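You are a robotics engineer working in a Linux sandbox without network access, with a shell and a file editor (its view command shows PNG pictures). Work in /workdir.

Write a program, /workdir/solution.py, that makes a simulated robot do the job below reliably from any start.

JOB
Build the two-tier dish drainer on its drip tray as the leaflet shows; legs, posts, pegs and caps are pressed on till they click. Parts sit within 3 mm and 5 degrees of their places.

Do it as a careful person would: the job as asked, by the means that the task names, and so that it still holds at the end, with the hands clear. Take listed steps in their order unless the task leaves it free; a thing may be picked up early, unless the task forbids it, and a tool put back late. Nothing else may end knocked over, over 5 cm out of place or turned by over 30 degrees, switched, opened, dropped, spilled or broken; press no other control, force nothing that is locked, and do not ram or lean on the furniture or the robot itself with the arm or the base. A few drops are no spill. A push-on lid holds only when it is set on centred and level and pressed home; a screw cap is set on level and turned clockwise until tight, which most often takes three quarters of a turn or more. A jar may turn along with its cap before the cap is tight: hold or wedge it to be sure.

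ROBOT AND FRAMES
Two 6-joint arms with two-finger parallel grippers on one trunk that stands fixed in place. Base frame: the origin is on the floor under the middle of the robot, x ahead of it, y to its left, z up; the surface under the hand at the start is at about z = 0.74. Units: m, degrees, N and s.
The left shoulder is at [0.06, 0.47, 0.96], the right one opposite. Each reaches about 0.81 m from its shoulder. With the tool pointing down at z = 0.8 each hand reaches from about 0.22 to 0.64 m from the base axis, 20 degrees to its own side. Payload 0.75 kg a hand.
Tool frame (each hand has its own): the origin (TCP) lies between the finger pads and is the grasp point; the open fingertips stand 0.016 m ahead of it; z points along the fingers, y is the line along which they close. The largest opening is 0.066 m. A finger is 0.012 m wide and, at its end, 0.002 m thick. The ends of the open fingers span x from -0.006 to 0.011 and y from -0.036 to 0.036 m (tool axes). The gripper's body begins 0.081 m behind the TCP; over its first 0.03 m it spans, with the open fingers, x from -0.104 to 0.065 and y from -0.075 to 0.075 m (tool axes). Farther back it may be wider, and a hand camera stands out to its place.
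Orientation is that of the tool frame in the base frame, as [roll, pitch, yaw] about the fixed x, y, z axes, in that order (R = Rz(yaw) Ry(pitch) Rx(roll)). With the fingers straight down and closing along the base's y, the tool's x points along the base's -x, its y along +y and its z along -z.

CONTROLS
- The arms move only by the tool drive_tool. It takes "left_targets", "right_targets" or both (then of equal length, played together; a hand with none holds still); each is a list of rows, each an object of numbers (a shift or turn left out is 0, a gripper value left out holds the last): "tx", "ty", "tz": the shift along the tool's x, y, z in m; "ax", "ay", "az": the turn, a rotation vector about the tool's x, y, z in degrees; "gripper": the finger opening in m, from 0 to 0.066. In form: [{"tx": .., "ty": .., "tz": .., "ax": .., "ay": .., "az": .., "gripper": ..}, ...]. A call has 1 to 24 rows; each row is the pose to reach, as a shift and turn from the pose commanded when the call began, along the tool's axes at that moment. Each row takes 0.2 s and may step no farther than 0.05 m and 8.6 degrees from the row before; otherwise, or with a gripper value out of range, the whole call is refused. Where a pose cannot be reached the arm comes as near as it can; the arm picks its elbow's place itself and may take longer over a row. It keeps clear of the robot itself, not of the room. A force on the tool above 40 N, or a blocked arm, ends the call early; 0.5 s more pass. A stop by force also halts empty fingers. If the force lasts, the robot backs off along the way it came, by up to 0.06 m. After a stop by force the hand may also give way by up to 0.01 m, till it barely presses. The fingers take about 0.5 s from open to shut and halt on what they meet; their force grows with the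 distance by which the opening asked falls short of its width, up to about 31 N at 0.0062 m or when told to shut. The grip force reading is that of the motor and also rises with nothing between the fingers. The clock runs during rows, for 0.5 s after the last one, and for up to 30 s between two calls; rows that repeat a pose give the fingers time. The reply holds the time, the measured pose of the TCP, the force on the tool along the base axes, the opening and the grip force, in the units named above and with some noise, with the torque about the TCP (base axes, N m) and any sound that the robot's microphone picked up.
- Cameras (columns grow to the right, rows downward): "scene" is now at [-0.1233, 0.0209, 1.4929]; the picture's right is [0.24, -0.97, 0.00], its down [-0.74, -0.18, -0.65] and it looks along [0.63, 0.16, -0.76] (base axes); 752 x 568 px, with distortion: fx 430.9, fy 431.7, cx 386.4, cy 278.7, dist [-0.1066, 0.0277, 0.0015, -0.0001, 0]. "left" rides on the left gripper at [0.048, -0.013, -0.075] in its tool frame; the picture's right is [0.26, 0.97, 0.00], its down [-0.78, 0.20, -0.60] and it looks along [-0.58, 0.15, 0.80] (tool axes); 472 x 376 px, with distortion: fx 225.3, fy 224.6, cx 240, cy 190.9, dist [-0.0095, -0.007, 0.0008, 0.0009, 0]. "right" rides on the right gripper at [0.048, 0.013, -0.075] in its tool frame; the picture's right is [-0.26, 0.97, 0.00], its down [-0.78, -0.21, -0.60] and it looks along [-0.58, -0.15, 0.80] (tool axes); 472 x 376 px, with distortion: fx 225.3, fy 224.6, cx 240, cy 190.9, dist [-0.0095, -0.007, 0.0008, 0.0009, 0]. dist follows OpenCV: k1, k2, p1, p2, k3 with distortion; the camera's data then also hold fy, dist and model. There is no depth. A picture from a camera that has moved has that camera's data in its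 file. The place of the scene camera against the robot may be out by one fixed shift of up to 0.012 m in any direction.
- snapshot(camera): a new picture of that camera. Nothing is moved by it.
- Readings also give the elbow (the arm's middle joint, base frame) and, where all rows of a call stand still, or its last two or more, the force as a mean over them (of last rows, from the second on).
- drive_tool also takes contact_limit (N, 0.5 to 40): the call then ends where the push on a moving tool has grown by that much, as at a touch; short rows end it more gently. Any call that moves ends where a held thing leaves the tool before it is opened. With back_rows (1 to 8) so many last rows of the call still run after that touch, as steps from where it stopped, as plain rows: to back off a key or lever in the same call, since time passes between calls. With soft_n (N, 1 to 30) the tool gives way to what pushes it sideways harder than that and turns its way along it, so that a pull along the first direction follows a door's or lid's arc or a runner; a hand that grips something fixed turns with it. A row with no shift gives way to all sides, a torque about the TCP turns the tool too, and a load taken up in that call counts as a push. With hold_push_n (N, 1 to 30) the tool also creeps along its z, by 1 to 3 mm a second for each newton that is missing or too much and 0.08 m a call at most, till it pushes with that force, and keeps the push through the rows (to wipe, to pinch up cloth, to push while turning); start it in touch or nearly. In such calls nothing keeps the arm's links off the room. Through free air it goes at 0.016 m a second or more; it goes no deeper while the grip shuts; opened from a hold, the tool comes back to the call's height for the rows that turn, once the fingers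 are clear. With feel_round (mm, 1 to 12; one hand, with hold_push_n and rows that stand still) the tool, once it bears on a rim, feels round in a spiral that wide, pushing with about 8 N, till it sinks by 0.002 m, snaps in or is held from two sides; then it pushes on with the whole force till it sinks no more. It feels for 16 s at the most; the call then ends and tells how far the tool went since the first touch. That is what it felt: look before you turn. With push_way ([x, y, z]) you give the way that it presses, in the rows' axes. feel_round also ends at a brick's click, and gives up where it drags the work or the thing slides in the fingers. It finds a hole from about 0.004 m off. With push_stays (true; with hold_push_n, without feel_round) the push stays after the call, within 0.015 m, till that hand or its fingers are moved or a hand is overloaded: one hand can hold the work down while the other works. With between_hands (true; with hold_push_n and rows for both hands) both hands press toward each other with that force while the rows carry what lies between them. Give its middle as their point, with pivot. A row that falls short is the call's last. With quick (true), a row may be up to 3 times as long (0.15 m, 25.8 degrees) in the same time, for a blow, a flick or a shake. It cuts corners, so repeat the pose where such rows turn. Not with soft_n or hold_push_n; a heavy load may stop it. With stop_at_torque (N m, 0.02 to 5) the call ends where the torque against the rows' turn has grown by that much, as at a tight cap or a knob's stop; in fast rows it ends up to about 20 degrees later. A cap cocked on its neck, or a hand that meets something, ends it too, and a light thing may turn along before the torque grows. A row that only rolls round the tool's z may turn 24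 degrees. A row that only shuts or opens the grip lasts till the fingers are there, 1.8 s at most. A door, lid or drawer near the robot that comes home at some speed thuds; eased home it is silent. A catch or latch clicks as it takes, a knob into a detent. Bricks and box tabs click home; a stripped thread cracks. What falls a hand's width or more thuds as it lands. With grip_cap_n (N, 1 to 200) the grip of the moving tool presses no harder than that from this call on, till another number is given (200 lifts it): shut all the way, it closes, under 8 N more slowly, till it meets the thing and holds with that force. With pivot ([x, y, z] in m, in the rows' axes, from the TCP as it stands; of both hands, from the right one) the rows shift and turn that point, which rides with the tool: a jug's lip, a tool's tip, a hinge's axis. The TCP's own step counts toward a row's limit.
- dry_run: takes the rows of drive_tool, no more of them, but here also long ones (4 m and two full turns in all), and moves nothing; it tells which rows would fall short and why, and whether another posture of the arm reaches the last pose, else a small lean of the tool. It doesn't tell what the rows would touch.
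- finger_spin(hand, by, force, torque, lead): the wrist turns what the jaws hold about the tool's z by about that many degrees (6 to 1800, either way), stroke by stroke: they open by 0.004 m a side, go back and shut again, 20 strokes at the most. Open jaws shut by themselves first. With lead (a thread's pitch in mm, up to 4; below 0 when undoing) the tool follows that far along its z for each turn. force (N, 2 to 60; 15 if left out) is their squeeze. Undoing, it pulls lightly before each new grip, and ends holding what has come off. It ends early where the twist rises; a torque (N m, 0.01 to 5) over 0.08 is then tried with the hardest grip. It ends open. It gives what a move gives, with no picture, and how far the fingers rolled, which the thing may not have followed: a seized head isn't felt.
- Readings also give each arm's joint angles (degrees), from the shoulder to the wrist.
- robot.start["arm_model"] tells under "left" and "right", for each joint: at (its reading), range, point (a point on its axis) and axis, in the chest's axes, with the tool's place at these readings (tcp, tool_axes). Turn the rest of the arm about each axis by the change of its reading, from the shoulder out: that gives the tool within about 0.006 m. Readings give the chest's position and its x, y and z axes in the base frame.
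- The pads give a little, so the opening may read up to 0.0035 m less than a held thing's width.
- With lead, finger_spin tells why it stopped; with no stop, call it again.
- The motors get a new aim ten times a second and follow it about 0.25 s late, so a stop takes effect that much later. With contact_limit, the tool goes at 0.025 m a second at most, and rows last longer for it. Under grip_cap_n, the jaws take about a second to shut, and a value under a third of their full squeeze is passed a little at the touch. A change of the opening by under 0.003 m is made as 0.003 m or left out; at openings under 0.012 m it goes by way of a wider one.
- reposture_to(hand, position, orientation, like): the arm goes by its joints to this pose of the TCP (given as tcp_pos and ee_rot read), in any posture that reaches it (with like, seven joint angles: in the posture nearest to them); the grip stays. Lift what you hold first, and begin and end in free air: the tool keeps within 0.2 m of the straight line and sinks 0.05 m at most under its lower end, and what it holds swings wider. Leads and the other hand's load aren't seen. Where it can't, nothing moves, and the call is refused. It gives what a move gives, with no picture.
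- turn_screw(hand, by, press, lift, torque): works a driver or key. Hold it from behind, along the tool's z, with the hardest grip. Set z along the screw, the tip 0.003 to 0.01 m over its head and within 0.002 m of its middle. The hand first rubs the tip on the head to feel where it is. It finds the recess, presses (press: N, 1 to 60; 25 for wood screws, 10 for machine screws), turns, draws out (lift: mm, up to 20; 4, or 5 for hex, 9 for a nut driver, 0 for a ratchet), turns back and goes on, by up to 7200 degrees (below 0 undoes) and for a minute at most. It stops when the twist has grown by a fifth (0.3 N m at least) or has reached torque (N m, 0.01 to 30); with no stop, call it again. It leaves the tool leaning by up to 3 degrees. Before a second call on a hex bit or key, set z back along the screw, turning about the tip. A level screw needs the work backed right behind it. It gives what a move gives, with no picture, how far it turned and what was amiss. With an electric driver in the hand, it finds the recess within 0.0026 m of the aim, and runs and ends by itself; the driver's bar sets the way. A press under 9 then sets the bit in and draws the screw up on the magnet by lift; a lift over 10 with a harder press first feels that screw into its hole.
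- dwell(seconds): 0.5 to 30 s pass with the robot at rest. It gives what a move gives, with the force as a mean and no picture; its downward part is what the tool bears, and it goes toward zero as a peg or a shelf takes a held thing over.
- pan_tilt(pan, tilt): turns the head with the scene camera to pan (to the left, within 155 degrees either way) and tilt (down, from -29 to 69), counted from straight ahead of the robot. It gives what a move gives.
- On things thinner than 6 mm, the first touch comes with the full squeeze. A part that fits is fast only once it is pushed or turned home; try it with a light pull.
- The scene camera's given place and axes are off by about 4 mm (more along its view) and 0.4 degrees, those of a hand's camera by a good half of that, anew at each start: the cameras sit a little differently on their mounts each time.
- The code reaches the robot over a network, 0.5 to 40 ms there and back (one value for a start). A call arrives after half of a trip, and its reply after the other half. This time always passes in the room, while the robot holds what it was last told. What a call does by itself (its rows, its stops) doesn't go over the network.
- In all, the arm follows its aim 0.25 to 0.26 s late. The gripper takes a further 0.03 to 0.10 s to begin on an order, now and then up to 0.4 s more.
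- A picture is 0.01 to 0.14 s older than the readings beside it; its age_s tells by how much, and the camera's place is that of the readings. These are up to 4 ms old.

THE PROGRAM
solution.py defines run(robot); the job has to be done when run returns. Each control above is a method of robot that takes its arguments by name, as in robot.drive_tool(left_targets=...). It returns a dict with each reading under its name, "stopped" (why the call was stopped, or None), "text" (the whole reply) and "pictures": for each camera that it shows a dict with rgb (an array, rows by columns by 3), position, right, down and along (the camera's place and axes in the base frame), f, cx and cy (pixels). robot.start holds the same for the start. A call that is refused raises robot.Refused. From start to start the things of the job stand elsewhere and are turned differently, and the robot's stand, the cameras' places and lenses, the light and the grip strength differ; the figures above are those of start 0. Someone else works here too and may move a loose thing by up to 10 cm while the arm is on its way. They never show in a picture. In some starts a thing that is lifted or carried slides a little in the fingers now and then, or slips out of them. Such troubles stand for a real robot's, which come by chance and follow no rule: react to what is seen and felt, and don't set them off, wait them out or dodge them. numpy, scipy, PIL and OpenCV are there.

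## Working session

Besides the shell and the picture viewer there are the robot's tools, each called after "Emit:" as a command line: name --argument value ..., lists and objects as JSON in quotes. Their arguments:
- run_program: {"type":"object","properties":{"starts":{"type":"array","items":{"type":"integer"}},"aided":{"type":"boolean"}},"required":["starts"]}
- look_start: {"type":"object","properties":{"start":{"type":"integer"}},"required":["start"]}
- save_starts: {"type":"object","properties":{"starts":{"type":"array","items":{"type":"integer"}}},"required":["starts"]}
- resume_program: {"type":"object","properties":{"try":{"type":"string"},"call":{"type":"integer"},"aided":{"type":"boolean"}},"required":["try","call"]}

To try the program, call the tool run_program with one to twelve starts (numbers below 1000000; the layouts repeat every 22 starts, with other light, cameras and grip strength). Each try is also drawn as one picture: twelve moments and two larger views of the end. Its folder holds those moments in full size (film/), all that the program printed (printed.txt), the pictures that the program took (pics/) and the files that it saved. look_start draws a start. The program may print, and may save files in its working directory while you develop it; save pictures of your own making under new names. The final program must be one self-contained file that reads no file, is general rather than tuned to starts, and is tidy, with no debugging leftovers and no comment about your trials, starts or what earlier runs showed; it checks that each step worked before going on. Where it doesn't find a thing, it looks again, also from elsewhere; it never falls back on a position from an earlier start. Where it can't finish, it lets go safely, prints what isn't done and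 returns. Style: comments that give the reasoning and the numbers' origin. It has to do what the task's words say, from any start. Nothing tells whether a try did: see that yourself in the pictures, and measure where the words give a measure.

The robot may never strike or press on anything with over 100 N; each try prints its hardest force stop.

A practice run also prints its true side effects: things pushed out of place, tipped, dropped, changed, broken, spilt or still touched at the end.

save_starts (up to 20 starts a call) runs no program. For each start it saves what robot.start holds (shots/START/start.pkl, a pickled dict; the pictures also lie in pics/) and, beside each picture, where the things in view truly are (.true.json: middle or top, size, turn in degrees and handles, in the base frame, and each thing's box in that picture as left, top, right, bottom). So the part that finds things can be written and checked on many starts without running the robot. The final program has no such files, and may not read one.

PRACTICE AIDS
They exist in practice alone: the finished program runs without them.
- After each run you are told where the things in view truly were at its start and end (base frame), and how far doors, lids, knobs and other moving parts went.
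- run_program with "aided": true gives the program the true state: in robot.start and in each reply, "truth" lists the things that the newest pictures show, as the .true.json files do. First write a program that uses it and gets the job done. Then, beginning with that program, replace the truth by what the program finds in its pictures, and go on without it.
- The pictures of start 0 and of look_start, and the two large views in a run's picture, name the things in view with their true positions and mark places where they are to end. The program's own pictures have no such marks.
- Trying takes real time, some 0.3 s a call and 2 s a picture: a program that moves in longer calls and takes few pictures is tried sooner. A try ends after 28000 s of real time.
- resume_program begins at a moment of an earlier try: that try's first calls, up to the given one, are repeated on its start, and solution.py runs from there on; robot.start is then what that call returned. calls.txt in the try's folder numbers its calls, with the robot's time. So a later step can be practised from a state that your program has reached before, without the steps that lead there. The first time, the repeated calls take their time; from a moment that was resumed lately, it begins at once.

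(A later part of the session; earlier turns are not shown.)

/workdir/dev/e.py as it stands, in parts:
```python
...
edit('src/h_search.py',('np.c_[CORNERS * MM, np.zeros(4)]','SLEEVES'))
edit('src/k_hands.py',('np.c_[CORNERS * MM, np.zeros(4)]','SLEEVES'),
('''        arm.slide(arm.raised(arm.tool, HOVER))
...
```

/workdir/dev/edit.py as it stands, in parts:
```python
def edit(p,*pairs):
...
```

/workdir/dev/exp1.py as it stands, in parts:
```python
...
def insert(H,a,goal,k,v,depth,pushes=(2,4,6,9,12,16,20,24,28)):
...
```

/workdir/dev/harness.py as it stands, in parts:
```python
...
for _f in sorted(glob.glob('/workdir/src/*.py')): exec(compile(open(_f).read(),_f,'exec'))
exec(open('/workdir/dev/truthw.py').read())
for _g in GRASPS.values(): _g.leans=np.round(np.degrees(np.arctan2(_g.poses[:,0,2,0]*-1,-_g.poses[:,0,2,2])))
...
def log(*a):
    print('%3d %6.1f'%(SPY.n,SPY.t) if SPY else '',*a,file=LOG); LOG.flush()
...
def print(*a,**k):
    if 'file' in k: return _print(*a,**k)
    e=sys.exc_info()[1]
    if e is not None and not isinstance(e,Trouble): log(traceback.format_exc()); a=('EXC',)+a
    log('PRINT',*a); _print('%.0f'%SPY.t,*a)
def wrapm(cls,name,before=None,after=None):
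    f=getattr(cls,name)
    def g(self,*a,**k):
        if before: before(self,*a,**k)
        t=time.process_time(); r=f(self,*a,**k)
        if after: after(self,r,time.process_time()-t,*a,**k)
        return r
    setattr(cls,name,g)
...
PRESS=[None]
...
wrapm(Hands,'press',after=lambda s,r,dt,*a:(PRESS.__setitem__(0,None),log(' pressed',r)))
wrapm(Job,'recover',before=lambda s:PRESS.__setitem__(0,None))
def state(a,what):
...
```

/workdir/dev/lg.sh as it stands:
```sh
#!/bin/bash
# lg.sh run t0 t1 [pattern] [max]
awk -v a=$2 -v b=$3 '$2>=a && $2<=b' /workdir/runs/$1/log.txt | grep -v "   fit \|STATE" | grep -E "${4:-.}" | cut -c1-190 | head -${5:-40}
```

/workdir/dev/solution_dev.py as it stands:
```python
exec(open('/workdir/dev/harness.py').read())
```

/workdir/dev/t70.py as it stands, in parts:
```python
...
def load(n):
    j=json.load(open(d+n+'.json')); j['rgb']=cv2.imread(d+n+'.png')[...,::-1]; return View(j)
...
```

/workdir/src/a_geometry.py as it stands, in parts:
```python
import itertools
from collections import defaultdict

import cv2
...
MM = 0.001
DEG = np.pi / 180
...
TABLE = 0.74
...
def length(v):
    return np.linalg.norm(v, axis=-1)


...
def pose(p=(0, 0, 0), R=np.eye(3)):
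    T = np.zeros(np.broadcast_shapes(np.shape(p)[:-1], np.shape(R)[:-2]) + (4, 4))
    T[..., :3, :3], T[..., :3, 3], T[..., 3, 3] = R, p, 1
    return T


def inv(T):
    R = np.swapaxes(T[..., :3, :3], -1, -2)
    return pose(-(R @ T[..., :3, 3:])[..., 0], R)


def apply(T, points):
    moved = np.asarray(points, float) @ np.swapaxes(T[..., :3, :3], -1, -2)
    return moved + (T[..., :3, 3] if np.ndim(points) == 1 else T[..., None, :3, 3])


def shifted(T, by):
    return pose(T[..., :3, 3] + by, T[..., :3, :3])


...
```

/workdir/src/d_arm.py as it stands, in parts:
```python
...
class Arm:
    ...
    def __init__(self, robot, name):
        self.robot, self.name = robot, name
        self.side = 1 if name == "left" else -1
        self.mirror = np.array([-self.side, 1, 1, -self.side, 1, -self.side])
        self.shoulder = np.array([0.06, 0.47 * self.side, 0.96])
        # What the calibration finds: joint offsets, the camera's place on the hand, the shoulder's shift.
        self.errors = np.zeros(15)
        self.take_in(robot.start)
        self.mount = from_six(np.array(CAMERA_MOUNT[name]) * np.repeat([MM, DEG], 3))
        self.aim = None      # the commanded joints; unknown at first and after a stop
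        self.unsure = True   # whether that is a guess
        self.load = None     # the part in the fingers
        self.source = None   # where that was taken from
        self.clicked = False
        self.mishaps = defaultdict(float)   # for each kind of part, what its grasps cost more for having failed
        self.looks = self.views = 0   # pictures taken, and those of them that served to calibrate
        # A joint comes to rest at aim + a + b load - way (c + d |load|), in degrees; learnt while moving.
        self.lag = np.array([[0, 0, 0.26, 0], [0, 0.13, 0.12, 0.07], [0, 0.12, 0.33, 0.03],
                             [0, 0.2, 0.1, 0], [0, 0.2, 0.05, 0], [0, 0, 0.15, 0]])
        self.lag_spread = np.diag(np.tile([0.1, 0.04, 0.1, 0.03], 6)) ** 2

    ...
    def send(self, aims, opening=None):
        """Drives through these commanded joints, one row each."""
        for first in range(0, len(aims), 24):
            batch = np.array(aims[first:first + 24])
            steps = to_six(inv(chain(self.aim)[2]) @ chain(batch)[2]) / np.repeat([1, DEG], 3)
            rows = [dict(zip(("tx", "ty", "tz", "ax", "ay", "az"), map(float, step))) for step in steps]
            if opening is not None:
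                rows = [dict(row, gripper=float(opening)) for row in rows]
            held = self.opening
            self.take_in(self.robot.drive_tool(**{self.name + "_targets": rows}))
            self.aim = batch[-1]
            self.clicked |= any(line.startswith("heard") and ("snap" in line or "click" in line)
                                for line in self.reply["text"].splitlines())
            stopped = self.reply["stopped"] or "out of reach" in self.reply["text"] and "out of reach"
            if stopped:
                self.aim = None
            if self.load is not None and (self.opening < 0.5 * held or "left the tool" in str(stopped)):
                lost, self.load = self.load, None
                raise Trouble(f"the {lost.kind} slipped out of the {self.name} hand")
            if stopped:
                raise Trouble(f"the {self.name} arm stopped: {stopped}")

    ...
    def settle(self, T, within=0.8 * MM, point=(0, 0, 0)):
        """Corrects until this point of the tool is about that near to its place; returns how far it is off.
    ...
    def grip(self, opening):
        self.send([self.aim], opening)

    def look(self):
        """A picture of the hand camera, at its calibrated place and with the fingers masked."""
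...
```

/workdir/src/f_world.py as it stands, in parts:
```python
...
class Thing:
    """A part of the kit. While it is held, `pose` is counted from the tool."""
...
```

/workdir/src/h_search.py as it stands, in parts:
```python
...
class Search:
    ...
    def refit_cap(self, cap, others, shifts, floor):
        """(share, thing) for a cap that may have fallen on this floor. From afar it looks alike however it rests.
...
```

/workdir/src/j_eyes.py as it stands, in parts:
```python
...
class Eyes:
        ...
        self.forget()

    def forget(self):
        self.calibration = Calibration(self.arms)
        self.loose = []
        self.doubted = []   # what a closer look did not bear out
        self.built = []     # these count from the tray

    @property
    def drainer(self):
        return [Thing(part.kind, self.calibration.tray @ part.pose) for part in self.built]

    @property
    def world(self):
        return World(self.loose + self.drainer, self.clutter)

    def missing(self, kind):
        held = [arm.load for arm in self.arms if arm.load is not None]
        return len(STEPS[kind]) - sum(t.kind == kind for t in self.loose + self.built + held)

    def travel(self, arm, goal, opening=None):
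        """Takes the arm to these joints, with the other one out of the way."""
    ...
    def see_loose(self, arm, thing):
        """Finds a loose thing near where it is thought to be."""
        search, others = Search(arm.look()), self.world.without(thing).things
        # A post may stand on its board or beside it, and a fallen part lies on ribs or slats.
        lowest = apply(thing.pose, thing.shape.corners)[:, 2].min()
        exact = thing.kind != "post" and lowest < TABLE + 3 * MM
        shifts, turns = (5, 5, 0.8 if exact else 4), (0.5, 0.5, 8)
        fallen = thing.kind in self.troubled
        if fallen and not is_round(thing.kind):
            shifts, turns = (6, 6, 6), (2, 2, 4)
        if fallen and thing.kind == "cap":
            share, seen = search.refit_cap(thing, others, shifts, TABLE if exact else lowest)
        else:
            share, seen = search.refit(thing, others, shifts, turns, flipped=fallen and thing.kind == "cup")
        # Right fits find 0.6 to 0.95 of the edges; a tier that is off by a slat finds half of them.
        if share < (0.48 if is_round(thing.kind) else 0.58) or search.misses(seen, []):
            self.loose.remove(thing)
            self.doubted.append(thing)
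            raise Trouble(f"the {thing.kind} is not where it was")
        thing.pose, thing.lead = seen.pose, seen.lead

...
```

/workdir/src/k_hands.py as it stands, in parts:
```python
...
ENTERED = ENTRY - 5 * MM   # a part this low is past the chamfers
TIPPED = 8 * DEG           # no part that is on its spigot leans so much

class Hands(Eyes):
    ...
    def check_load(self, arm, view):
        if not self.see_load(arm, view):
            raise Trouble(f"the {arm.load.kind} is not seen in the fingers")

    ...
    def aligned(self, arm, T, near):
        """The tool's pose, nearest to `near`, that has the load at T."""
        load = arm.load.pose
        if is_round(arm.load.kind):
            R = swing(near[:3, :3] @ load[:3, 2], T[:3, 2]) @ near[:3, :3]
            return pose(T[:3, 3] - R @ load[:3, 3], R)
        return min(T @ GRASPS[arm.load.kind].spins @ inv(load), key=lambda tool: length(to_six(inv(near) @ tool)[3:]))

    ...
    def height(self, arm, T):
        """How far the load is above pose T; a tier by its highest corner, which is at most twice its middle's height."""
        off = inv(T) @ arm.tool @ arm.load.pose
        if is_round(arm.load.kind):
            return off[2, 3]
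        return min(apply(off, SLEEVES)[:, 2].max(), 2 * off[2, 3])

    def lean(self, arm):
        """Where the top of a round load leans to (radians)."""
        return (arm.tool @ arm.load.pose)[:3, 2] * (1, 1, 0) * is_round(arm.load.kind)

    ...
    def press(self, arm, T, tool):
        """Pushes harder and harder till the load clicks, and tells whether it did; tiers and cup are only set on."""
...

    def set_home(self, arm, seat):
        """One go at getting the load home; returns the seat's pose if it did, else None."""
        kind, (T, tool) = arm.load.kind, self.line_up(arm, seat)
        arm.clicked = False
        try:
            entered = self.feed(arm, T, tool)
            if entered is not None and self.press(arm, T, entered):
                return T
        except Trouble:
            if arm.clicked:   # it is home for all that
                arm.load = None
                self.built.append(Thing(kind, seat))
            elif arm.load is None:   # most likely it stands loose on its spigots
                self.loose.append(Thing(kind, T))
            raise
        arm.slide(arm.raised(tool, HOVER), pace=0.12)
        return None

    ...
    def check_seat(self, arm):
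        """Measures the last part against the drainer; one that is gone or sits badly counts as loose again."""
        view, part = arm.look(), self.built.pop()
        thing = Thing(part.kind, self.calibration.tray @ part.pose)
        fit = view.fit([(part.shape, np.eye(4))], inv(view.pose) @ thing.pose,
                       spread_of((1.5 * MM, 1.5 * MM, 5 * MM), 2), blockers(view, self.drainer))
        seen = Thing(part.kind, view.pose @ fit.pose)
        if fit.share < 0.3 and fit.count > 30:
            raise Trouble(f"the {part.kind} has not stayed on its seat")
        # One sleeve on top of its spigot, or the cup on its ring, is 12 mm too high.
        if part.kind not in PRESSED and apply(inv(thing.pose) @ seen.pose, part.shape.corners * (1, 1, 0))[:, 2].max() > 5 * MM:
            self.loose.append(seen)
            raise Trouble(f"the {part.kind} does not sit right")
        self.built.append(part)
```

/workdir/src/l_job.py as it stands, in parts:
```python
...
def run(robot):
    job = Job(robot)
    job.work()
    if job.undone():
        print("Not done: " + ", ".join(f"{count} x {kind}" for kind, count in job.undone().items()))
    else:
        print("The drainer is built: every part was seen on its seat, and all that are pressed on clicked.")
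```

```bash
cd /workdir && python - <<'E'
import sys; sys.path.insert(0,'/workdir/dev')
from edit import edit
edit('src/a_geometry.py',('import itertools\n','import itertools\nimport re\n'))
edit('src/d_arm.py',('''        self.clicked = False
''','''        self.sound = None    # the last that was heard of a part's catch: it snaps as it takes, and pops as it gives
'''),
('''            self.clicked |= any(line.startswith("heard") and ("snap" in line or "click" in line)
                                for line in self.reply["text"].splitlines())
''','''            heard = " ".join(line for line in self.reply["text"].splitlines() if line.startswith("heard"))
            self.sound = [self.sound, *re.findall("snap|pop", heard.replace("click", "snap"))][-1]
'''),
('''    @property
    def origin(self):''','''    @property
    def clicked(self):
        return self.sound == "snap"

    @property
    def origin(self):'''))
edit('src/k_hands.py',
('''TIPPED = 8 * DEG ''','''SUNK = 4.5 * MM            # at the click a part is measured 3.5 mm over its seat at most
TIPPED = 8 * DEG '''),
('''    def set_home(self, arm, seat):''','''    def press_again(self, arm, T):
        """Presses a load that is down but has not clicked once more, in a fresh grip; tells whether it is home.

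        The fingers may have slid onto the seat and borne the push themselves. Or the click came between two
        calls, when nothing is heard, and a pull would take the drainer apart. Parts click by 21 N, so one
        that stays down and upright under the whole push a second time has clicked.
        """
        if arm.sound == "pop" or self.height(arm, T) > SUNK:
            return False
        kind, width, pad = arm.load.kind, arm.opening, apply(arm.tool, PAD)
        firm = GRASPS[kind].points[np.isfinite(GRASPS[kind].pressing)]
        tool = shifted(arm.tool, min(apply(T, firm * MM) - pad, key=length))
        arm.load = None
        arm.grip(width + CLEAR)
        arm.settle(tool, 1.2 * MM)
        arm.grip(0)
        arm.load = Thing(kind, inv(arm.tool) @ T)
        self.check_load(arm, arm.look())
        return self.press(arm, T, self.aligned(arm, T, tool)) or (
            arm.sound is None and self.height(arm, T) < SUNK and length(self.lean(arm)) < TIPPED)

    def set_home(self, arm, seat):'''),
('''        arm.clicked = False
''','''        arm.sound = None
'''),
('''self.press(arm, T, entered):
''','''(self.press(arm, T, entered) or self.press_again(arm, T)):
'''),
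('''        if part.kind not in PRESSED and apply(inv(thing.pose) @ seen.pose, part.shape.corners * (1, 1, 0))[:, 2].max() > 5 * MM:
''','''        raised = apply(inv(thing.pose) @ seen.pose, part.shape.corners * (1, 1, 0))[:, 2].max() > 5 * MM
        if arm.sound == "pop" if part.kind in PRESSED else raised:
'''))
edit('src/j_eyes.py',('''search.refit_cap(thing, others, shifts, TABLE if exact else lowest)''','''search.refit_cap(thing, others, shifts, min(floors, key=lambda z: abs(z - lowest)))'''),
('''        if fallen and thing.kind == "cap":
''','''        if fallen and thing.kind == "cap":
            floors = [TABLE] + [t.pose[2, 3] + FLOORS[t.kind] for t in self.drainer if t.kind in FLOORS]
'''))
edit('src/l_job.py',('and all that are pressed on clicked.','and legs, posts, pegs and caps were pressed home.'))
edit('dev/harness.py',("            s.n+=1;","""            if 'heard: snap' in r['text'] and FAULT.random()<CONF.get('deaf',0): r=dict(r,text=r['text'].replace('heard: snap','DEAF'))
            s.n+=1;"""),
("wrapm(Job,'recover',","wrapm(Hands,'press_again',before=lambda s,a,T:(PRESS.__setitem__(0,T),log(' AGAIN')),after=lambda s,r,dt,*a:(PRESS.__setitem__(0,None),log(' AGAIN ->',r)))\nwrapm(Job,'recover',"))
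E
grep -n "TRAY_FLOOR" src/b_shapes.py | head -3; sed -n '/def press_again/,/^    def fit_on/p' src/k_hands.py; echo '{"drop":{},"deaf":0.35}' > dev/conf.json; cp dev/solution_dev.py solution.py; python -c "
exec(open('/workdir/dev/lib.py').read().replace('from mont import mont',''))
for k in PRESSED: print(k,np.unique(GRASPS[k].points[np.isfinite(GRASPS[k].pressing)],axis=0))"
```

```text
141:TRAY_FLOOR, STUD_SEAT = 5.9, 10.0
150:             + rectangle(x - wall, y - wall, TRAY_FLOOR, -1, 1))
151:    stud = [(15, TRAY_FLOOR), (11.9, TRAY_FLOOR), (11.9, STUD_SEAT)] + spigot(5.8, STUD_SEAT, 22.2)
    def press_again(self, arm, T):
        """Presses a load that is down but has not clicked once more, in a fresh grip; tells whether it is home.

        The fingers may have slid onto the seat and borne the push themselves. Or the click came between two
        calls, when nothing is heard, and a pull would take the drainer apart. Parts click by 21 N, so one
        that stays down and upright under the whole push a second time has clicked.
        """
        if arm.sound == "pop" or self.height(arm, T) > SUNK:
            return False
        kind, width, pad = arm.load.kind, arm.opening, apply(arm.tool, PAD)
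        firm = GRASPS[kind].points[np.isfinite(GRASPS[kind].pressing)]
        tool = shifted(arm.tool, min(apply(T, firm * MM) - pad, key=length))
        arm.load = None
        arm.grip(width + CLEAR)
        arm.settle(tool, 1.2 * MM)
        arm.grip(0)
        arm.load = Thing(kind, inv(arm.tool) @ T)
        self.check_load(arm, arm.look())
        return self.press(arm, T, self.aligned(arm, T, tool)) or (
            arm.sound is None and self.height(arm, T) < SUNK and length(self.lean(arm)) < TIPPED)

    def set_home(self, arm, seat):
        """One go at getting the load home; returns the seat's pose if it did, else None."""
        kind, (T, tool) = arm.load.kind, self.line_up(arm, seat)
        arm.sound = None
        try:
            entered = self.feed(arm, T, tool)
            if entered is not None and (self.press(arm, T, entered) or self.press_again(arm, T)):
                return T
        except Trouble:
            if arm.clicked:   # it is home for all that
                arm.load = None
                self.built.append(Thing(kind, seat))
            elif arm.load is None:   # most likely it stands loose on its spigots
                self.loose.append(Thing(kind, T))
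            raise
        arm.slide(arm.raised(tool, HOVER), pace=0.12)
        return None

    def fit_on(self, arm, seat):
leg [[ 0.  0. 19.]]
post [[ 0  0 50]
 [ 0  0 75]]
peg [[ 0  0 30]]
cap [[ 0.   0.  10.5]]
```

Emit:
run_program --starts '[522,523,524,525]' --aided true

```text
start 522: the program ran to its end; ended at 1264 s after 790 calls; force stops 0; side effects: none; picture: runs/046_start522/film.png
truly, at the start (base frame, m): drip tray middle [0.537, -0.12, 0.751], turned -91.0 degrees; cutlery cup middle [0.77, -0.508, 0.783], turned -134.0 degrees; plate tier middle [0.506, 0.244, 0.761], turned -94.0 degrees; glass tier middle [0.441, -0.47, 0.761], turned 132.0 degrees; short leg middle [0.341, 0.211, 0.75], turned -97.0 degrees; long post middle [0.726, 0.325, 0.801], turned -94.0 degrees; corner cap middle [0.375, 0.156, 0.751], turned 43.0 degrees; short leg middle [0.327, -0.123, 0.75], turned 107.0 degrees; long post middle [0.721, 0.267, 0.801], turned -94.0 degrees; corner cap middle [0.661, -0.085, 0.751], turned -35.0 degrees; short leg middle [0.37, 0.047, 0.75], turned -5.0 degrees; long post middle [0.717, 0.209, 0.801], turned -94.0 degrees; corner cap middle [0.309, 0.084, 0.751], turned -177.0 degrees; short leg middle [0.406, -0.117, 0.75], turned -35.0 degrees; long post middle [0.713, 0.152, 0.801], turned -94.0 degrees; corner cap middle [0.338, -0.244, 0.751], turned 73.0 degrees
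truly, at the end (base frame, m): drip tray middle [0.534, -0.122, 0.751], turned -91.0 degrees; cutlery cup middle [0.53, -0.248, 0.789], turned -41.0 degrees; plate tier middle [0.535, -0.088, 0.801], turned -91.0 degrees; glass tier middle [0.535, -0.088, 0.926], turned 89.0 degrees; short leg middle [0.601, 0.021, 0.771], turned 136.0 degrees; long post middle [0.472, 0.023, 0.864], turned -148.0 degrees; corner cap middle [0.603, 0.021, 0.946], turned -1.0 degrees; short leg middle [0.467, -0.196, 0.771], turned 152.0 degrees; long post middle [0.598, -0.199, 0.864], turned -31.0 degrees; corner cap middle [0.468, -0.197, 0.946], turned -92.0 degrees; short leg middle [0.471, 0.024, 0.771], turned 176.0 degrees; long post middle [0.602, 0.021, 0.864], turned -119.0 degrees; corner cap middle [0.473, 0.023, 0.946], turned -119.0 degrees; short leg middle [0.597, -0.199, 0.771], turned -113.0 degrees; long post middle [0.468, -0.197, 0.864], turned -86.0 degrees; corner cap middle [0.598, -0.199, 0.946], turned 119.0 degrees
266 Looking the work over: the leg is not where it was
1264 built 18 of 18, cpu 121

start 523: the program ran to its end; ended at 2049 s after 1169 calls; force stops 1, the hardest at 41 N; side effects: none; picture: runs/046_start523/film.png
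truly, at the start (base frame, m): drip tray middle [0.493, 0.08, 0.751], turned -90.0 degrees; cutlery cup middle [0.633, -0.072, 0.783], turned 1.0 degrees; plate tier middle [0.37, 0.378, 0.761], turned 179.0 degrees; glass tier middle [0.433, -0.342, 0.761], turned 93.0 degrees; short leg middle [0.357, 0.152, 0.75], turned 126.0 degrees; long post middle [0.594, 0.479, 0.801], turned -72.0 degrees; corner cap middle [0.581, -0.151, 0.751], turned -66.0 degrees; short leg middle [0.361, -0.135, 0.75], turned 13.0 degrees; long post middle [0.611, 0.424, 0.801], turned -72.0 degrees; corner cap middle [0.291, -0.208, 0.751], turned 17.0 degrees; short leg middle [0.375, 0.057, 0.75], turned 88.0 degrees; long post middle [0.629, 0.369, 0.801], turned -72.0 degrees; corner cap middle [0.649, 0.133, 0.751], turned -154.0 degrees; short leg middle [0.34, 0.214, 0.75], turned -31.0 degrees; long post middle [0.647, 0.314, 0.801], turned -72.0 degrees; corner cap middle [0.314, -0.002, 0.751], turned -78.0 degrees
truly, at the end (base frame, m): drip tray middle [0.492, 0.079, 0.751], turned -90.0 degrees; cutlery cup middle [0.491, -0.046, 0.789], turned 39.0 degrees; plate tier middle [0.492, 0.114, 0.801], turned 90.0 degrees; glass tier middle [0.476, 0.157, 0.883], turned -23.0 degrees; long post middle [0.557, 0.224, 0.864], turned -77.0 degrees; corner cap middle [0.602, 0.143, 0.904], turned -21.0 degrees; long post middle [0.427, 0.004, 0.864], turned -101.0 degrees; corner cap middle [0.481, 0.499, 0.751], turned -158.0 degrees; short leg middle [0.427, 0.004, 0.771], turned -89.0 degrees; long post middle [0.427, 0.224, 0.864], turned -66.0 degrees; corner cap middle [0.409, 0.224, 0.971], turned -88.0 degrees; short leg middle [0.427, 0.224, 0.771], turned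 -122.0 degrees; long post middle [0.557, 0.004, 0.864], turned -139.0 degrees; corner cap middle [0.482, 0.401, 0.751], turned -38.0 degrees; drying peg middle [0.533, 0.12, 0.876], turned -99.0 degrees; drying peg middle [0.475, 0.144, 0.896], turned -106.0 degrees
176 Looking the work over: the leg is not where it was
366 Looking the work over: the left hand has no room
743 Looking the work over: the right hand has no room
1118 Looking the work over: the left arm stopped: stopped in row 4 (left hand): the force on the tool passed its limit at 41 N (the readings are from after the stop); the commanded pose is now the measured one
1123 Looking the work over: the cap slipped out of the left hand
1159 Looking the work over: the cap is not where it was
1229 Looking the work over: the drainer is not where it was
1333 Looking the work over: the cap slipped out of the right hand
1369 Looking the work over: the cap is not where it was
1433 Looking the work over: the cap is not where it was
1523 Looking the work over: the drainer is not where it was
1646 Looking the work over: the drainer is not where it was
1771 Looking the work over: the drainer is not where it was
1894 Looking the work over: the drainer is not where it was
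1988 Looking the work over: the drainer is not where it was
2049 built 15 of 18, cpu 329

start 524: the program ran to its end; ended at 602 s after 332 calls; force stops 1, the hardest at 40 N; side effects: dr leg0 is still touched; dr tray is still touched; picture: runs/046_start524/film.png
truly, at the start (base frame, m): drip tray middle [0.5, -0.114, 0.751], turned -91.0 degrees; cutlery cup middle [0.656, -0.587, 0.783], turned 95.0 degrees; plate tier middle [0.425, 0.2, 0.761], turned -90.0 degrees; glass tier middle [0.394, -0.512, 0.761], turned 19.0 degrees; short leg middle [0.361, -0.119, 0.75], turned -104.0 degrees; long post middle [0.655, 0.179, 0.801], turned -87.0 degrees; corner cap middle [0.289, -0.361, 0.751], turned -80.0 degrees; short leg middle [0.363, 0.009, 0.75], turned -52.0 degrees; long post middle [0.658, 0.121, 0.801], turned -87.0 degrees; corner cap middle [0.284, -0.147, 0.751], turned 0.0 degrees; short leg middle [0.285, 0.019, 0.75], turned -155.0 degrees; long post middle [0.662, 0.063, 0.801], turned -87.0 degrees; corner cap middle [0.354, -0.286, 0.751], turned 9.0 degrees; short leg middle [0.284, -0.214, 0.75], turned 155.0 degrees; long post middle [0.665, 0.005, 0.801], turned -87.0 degrees; corner cap middle [0.317, -0.056, 0.751], turned -64.0 degrees
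truly, at the end (base frame, m): drip tray middle [0.416, -0.482, 0.95], turned -107.0 degrees; cutlery cup middle [0.687, -0.598, 0.783], turned 83.0 degrees; plate tier middle [0.425, 0.2, 0.761], turned -90.0 degrees; glass tier middle [0.394, -0.512, 0.761], turned 19.0 degrees; short leg middle [0.403, -0.504, 1.049], turned 173.0 degrees; long post middle [0.655, 0.179, 0.801], turned -87.0 degrees; corner cap middle [0.289, -0.361, 0.751], turned -80.0 degrees; short leg middle [0.483, -0.409, 0.825], turned 81.0 degrees; long post middle [0.658, 0.121, 0.801], turned -87.0 degrees; corner cap middle [0.284, -0.147, 0.751], turned 0.0 degrees; short leg middle [0.456, -0.33, 0.925], turned 103.0 degrees; long post middle [0.661, 0.063, 0.801], turned -87.0 degrees; corner cap middle [0.354, -0.286, 0.751], turned 9.0 degrees; short leg middle [0.43, -0.583, 0.949], turned -127.0 degrees; long post middle [0.63, 0.299, 0.75], turned 119.0 degrees; corner cap middle [0.317, -0.056, 0.751], turned -64.0 degrees
455 Looking the work over: the right arm stopped: stopped in row 5 (right hand): the force on the tool passed its limit at 40 N (the readings are from after the stop); the commanded pose is now the measured one
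483 Looking the work over: the right hand has no room
491 Looking the work over: the right hand has no room
491 Looking the work over: the right hand has no room
491 Looking the work over: the right hand has no room
514 Looking the work over: the right hand has no room
521 Looking the work over: the right hand has no room
521 Looking the work over: the right hand has no room
521 Looking the work over: the right hand has no room
521 Looking the work over: the right hand has no room
521 Looking the work over: the right hand has no room
521 Looking the work over: the right hand has no room
521 Looking the work over: the right hand has no room
521 Looking the work over: the right hand has no room
521 Looking the work over: the right hand has no room
521 Looking the work over: the right hand has no room
521 Looking the work over: the right hand has no room
521 Looking the work over: the right hand has no room
521 Looking the work over: the right hand has no room
521 Looking the work over: the right hand has no room
521 Looking the work over: the right hand has no room
521 Looking the work over: the right hand has no room
521 Looking the work over: the right hand has no room
521 Looking the work over: the right hand has no room
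521 Looking the work over: the right hand has no room
521 Looking the work over: the right hand has no room
521 Looking the work over: the right hand has no room
521 Looking the work over: the right hand has no room
521 Looking the work over: the right hand has no room
521 Looking the work over: the right hand has no room
521 Looking the work over: the right hand has no room
521 Looking the work over: the right hand has no room
521 Looking the work over: the right hand has no room
521 built 3 of 18, cpu 152

start 525: the program ran to its end; ended at 1253 s after 756 calls; force stops 0; side effects: none; picture: runs/046_start525/film.png
truly, at the start (base frame, m): drip tray middle [0.473, -0.116, 0.751], turned -91.0 degrees; cutlery cup middle [0.745, -0.572, 0.783], turned 55.0 degrees; plate tier middle [0.44, 0.192, 0.761], turned -90.0 degrees; glass tier middle [0.396, -0.473, 0.761], turned 145.0 degrees; short leg middle [0.276, -0.004, 0.75], turned 57.0 degrees; long post middle [0.633, 0.262, 0.801], turned -84.0 degrees; corner cap middle [0.662, -0.258, 0.751], turned 174.0 degrees; short leg middle [0.33, -0.262, 0.75], turned 80.0 degrees; long post middle [0.639, 0.204, 0.801], turned -84.0 degrees; corner cap middle [0.323, -0.171, 0.751], turned -90.0 degrees; short leg middle [0.313, 0.137, 0.75], turned 44.0 degrees; long post middle [0.645, 0.146, 0.801], turned -84.0 degrees; corner cap middle [0.304, -0.1, 0.751], turned -18.0 degrees; short leg middle [0.331, 0.022, 0.75], turned 117.0 degrees; long post middle [0.651, 0.089, 0.801], turned -84.0 degrees; corner cap middle [0.612, -0.247, 0.751], turned -65.0 degrees
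truly, at the end (base frame, m): drip tray middle [0.472, -0.116, 0.751], turned -91.0 degrees; cutlery cup middle [0.469, -0.241, 0.789], turned 155.0 degrees; plate tier middle [0.472, -0.081, 0.801], turned -91.0 degrees; glass tier middle [0.472, -0.082, 0.926], turned 89.0 degrees; long post middle [0.535, -0.193, 0.864], turned -22.0 degrees; corner cap middle [0.404, -0.19, 0.946], turned -168.0 degrees; short leg middle [0.535, -0.192, 0.771], turned 162.0 degrees; long post middle [0.41, 0.03, 0.864], turned -125.0 degrees; corner cap middle [0.41, 0.03, 0.946], turned 3.0 degrees; short leg middle [0.41, 0.031, 0.771], turned 72.0 degrees; long post middle [0.405, -0.189, 0.864], turned -81.0 degrees; corner cap middle [0.54, 0.027, 0.946], turned -4.0 degrees; short leg middle [0.405, -0.189, 0.771], turned 161.0 degrees; long post middle [0.54, 0.027, 0.864], turned -88.0 degrees; corner cap middle [0.534, -0.193, 0.946], turned -63.0 degrees; drying peg middle [0.472, -0.081, 0.945], turned -84.0 degrees
497 Looking the work over: the cup is not where it was
1008 Looking the work over: the right hand has no room
1253 built 18 of 18, cpu 138
```

```bash
cd /workdir; dev/lg.sh 046_start523 1085 1125 . 40 | cut -c1-125; echo; dev/lg.sh 046_start524 425 484 . 40 | cut -c1-125; for r in 522 523 524 525; do echo $r $(grep -c DEAF runs/046_start$r/log.txt) $(grep -E "AGAIN ->|heard: (pop|thud)" runs/046_start$r/log.txt | cut -c1-50 | tr -s ' ' | tr '\n' '|'); done
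```

```text
678 1085.5  load open 22.4 F 32 truth- [ 0.8 -0.4 -0.5] tilt 2
678 1085.5  load open 22.4 F 32 truth- [ 0.9 -0.4 -0.6] tilt 2
680 1087.4  load open 22.4 F 33 truth- [ 1.  -0.7 -0.6] tilt 3
682 1091.4    start q [-27.3  39.4  48.2   3.9  85.7 -27.8] at [-0.8 -0.1 14.6] axis [ 0.2 -0.1] F [-4.   2.8 -1.6] open 22.4
685 1093.9    push 2 at [ 0.6 -2.6  5.7] axis [-0.  -1.1] F [ 1.6 -0.3  1.6] open 22.4
686 1095.6    [drive_tool] None | DEAF
687 1095.6    push 6 at [0.1 0.7 0.8] axis [-0.3 -3.6] F [-1.2  0.8 12.3] open 22.7
689 1096.8    push 9 at [0.1 1.1 0.6] axis [-0.2 -4.3] F [ 0.2 -0.6 15.5] open 22.4
691 1098.1    push 12 at [-0.   1.1  0.4] axis [-0.2 -4.8] F [-1.   0.6 17.9] open 22.4
693 1099.6    push 16 at [-0.1  1.4  0.3] axis [-0.1 -5.2] F [-1.9  1.  22.9] open 22.4
695 1101.0    push 20 at [-0.2  1.7 -0. ] axis [-0.1 -5.5] F [-1.5  0.3 27.9] open 22.4
697 1102.5    push 25 at [-0.2  1.5 -0.1] axis [ 0.  -5.7] F [-2.   1.6 30.9] open 22.4
698 1104.0  pressed False
698 1104.0  AGAIN
704 1109.4    push 6 at [-0.5  1.  -0. ] axis [-0. -1.] F [-2.3  1.1 11.2] open 22.4
706 1110.6    push 9 at [-0.4  1.4 -0.3] axis [-0.1 -1.5] F [ 1.   0.5 15.3] open 22.4
708 1111.8    push 12 at [-0.6  1.3 -0.1] axis [ 0.1 -1.7] F [-3.5  2.  18.4] open 22.4
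710 1113.3    push 16 at [-0.8  1.4 -0.3] axis [ 0.2 -2. ] F [-3.   1.8 21.4] open 22.4
712 1114.7    push 20 at [-0.7  2.1 -0.5] axis [ 0.2 -2.5] F [-1.7  1.2 28. ] open 22.4
714 1116.2    push 25 at [-1.1  2.8 -1.5] axis [ 0.4 -2.4] F [-3.2  1.1 29.4] open 22.4
715 1117.6    [drive_tool] stopped in row 4 (left hand): the force on the tool passed its limit at 41 N (the readings are fro
715 1117.6 PRINT Looking the work over: the left arm stopped: stopped in row 4 (left hand): the force on the tool passed its 
716 1118.3    [reposture_to] None | stops so far: 1, the hardest at 41 N
717 1120.1    [drive_tool] None | stops so far: 1, the hardest at 41 N
718 1122.8    [drive_tool] stopped in row 9 (left hand): the held thing left the tool; the commanded pose is now the measured
718 1122.8 PRINT Looking the work over: the cap slipped out of the left hand
719 1123.5    [reposture_to] None | stops so far: 1, the hardest at 41 N
720 1124.4    [drive_tool] None | stops so far: 1, the hardest at 41 N

217  425.5    push 2 at [ 0.3 -0.2  5.9] axis [ 0.5 -0.2] F [ 0.1 -1.6  1. ] open 19.8
219  427.2    push 6 at [ 0.6 -1.5  0.7] axis [0.2 0.3] F [-1.4 -0.4 10.2] open 19.8
220  428.6    [drive_tool] None | DEAF
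221  428.6    push 9 at [ 0.5 -1.7 -0.1] axis [-0.5 -0.6] F [-1.4 -0.4 14.4] open 19.8
223  429.8    push 12 at [ 0.5 -1.8 -0.1] axis [-0.8 -0.8] F [-1.  -0.4 18. ] open 19.8
225  431.1    push 16 at [ 0.4 -1.9 -0.2] axis [-1.1 -1.4] F [-1.6 -1.4 23.8] open 19.8
227  432.3    push 20 at [ 0.5 -1.8 -0. ] axis [-1.2 -1.6] F [-2.1 -0.3 28. ] open 19.8
229  433.8    push 25 at [ 0.3 -2.6 -0. ] axis [-1.1 -1.1] F [ 0.5  0.4 29.6] open 19.8
231  435.2    push 30 at [ 0.  -3.8 -0.3] axis [-0.4 -0.6] F [ 4.1  2.6 29.6] open 19.8
232  436.6  pressed False
232  436.6  AGAIN
239  444.1    push 3 at [ 0.8 -0.4  0.2] axis [-2.  -2.8] F [-3.4 -1.9  9.2] open 19.6
241  445.3    push 3 at [ 1.  -0.2  0.2] axis [-2. -3.] F [-3.2 -0.3 10.3] open 19.6
243  446.8    push 6 at [ 1.1 -0.   0.2] axis [-2.1 -3. ] F [-5.1 -1.2 13.9] open 19.6
245  448.0    push 9 at [ 1.1 -0.   0.3] axis [-2.  -3.1] F [-4.  -0.7 16.1] open 19.6
247  449.2    push 12 at [1.1 0.  0.4] axis [-2.  -3.2] F [-5.8 -1.7 20.5] open 19.6
249  450.4    push 16 at [ 1.2 -0.   0.5] axis [-2.1 -3.1] F [-4.6  1.4 24.1] open 19.6
251  451.6    push 20 at [1.3 0.2 0.6] axis [-2.1 -3.2] F [-5.4 -0.8 28.2] open 19.6
253  453.0    push 25 at [ 0.2 -2.7 -0.1] axis [-0.6 -0.6] F [ 1.2  3.8 24.2] open 19.8
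254  455.4    [drive_tool] stopped in row 5 (right hand): the force on the tool passed its limit at 40 N (the readings are fr
254  455.4 PRINT Looking the work over: the right arm stopped: stopped in row 5 (right hand): the force on the tool passed it
255  456.1    [reposture_to] None | stops so far: 1, the hardest at 40 N
256  457.8    [drive_tool] None | stops so far: 1, the hardest at 40 N
257  463.2    [drive_tool] None | stops so far: 1, the hardest at 40 N
258  466.1    [drive_tool] None | stops so far: 1, the hardest at 40 N
259  466.1 stock 0s {} {'cup': 1}
260  469.8    [pan_tilt] None | stops so far: 1, the hardest at 40 N
261  469.8 stock 0s {} {'cup': 1}
262  473.5    [pan_tilt] None | stops so far: 1, the hardest at 40 N
263  473.5 stock 0s {} {'cup': 1}
263  473.5 ===== PUT AWAY leg
264  473.5  load open 19.6 F 26 truth- [ 5.3 -4.4 -0.4] tilt 60
265  482.7    [drive_tool] None | stops so far: 1, the hardest at 40 N
266  482.7  load open 19.6 F 26 truth- [ 1.8 -2.5 -2.3] tilt 12
266  482.7 PRINT Looking the work over: the right hand has no room
522 3 220 390.7 AGAIN -> True|335 554.6 AGAIN -> True|448 721.5 AGAIN -> True|658 1050.1 AGAIN -> True|
523 5 145 291.1 AGAIN -> True|203 356.6 AGAIN -> True|430 674.2 AGAIN -> True|662 1057.0 AGAIN -> True|
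524 1
525 4 139 260.7 AGAIN -> True|219 367.2 AGAIN -> True|279 435.0 AGAIN -> True|557 886.5 AGAIN -> True|
```

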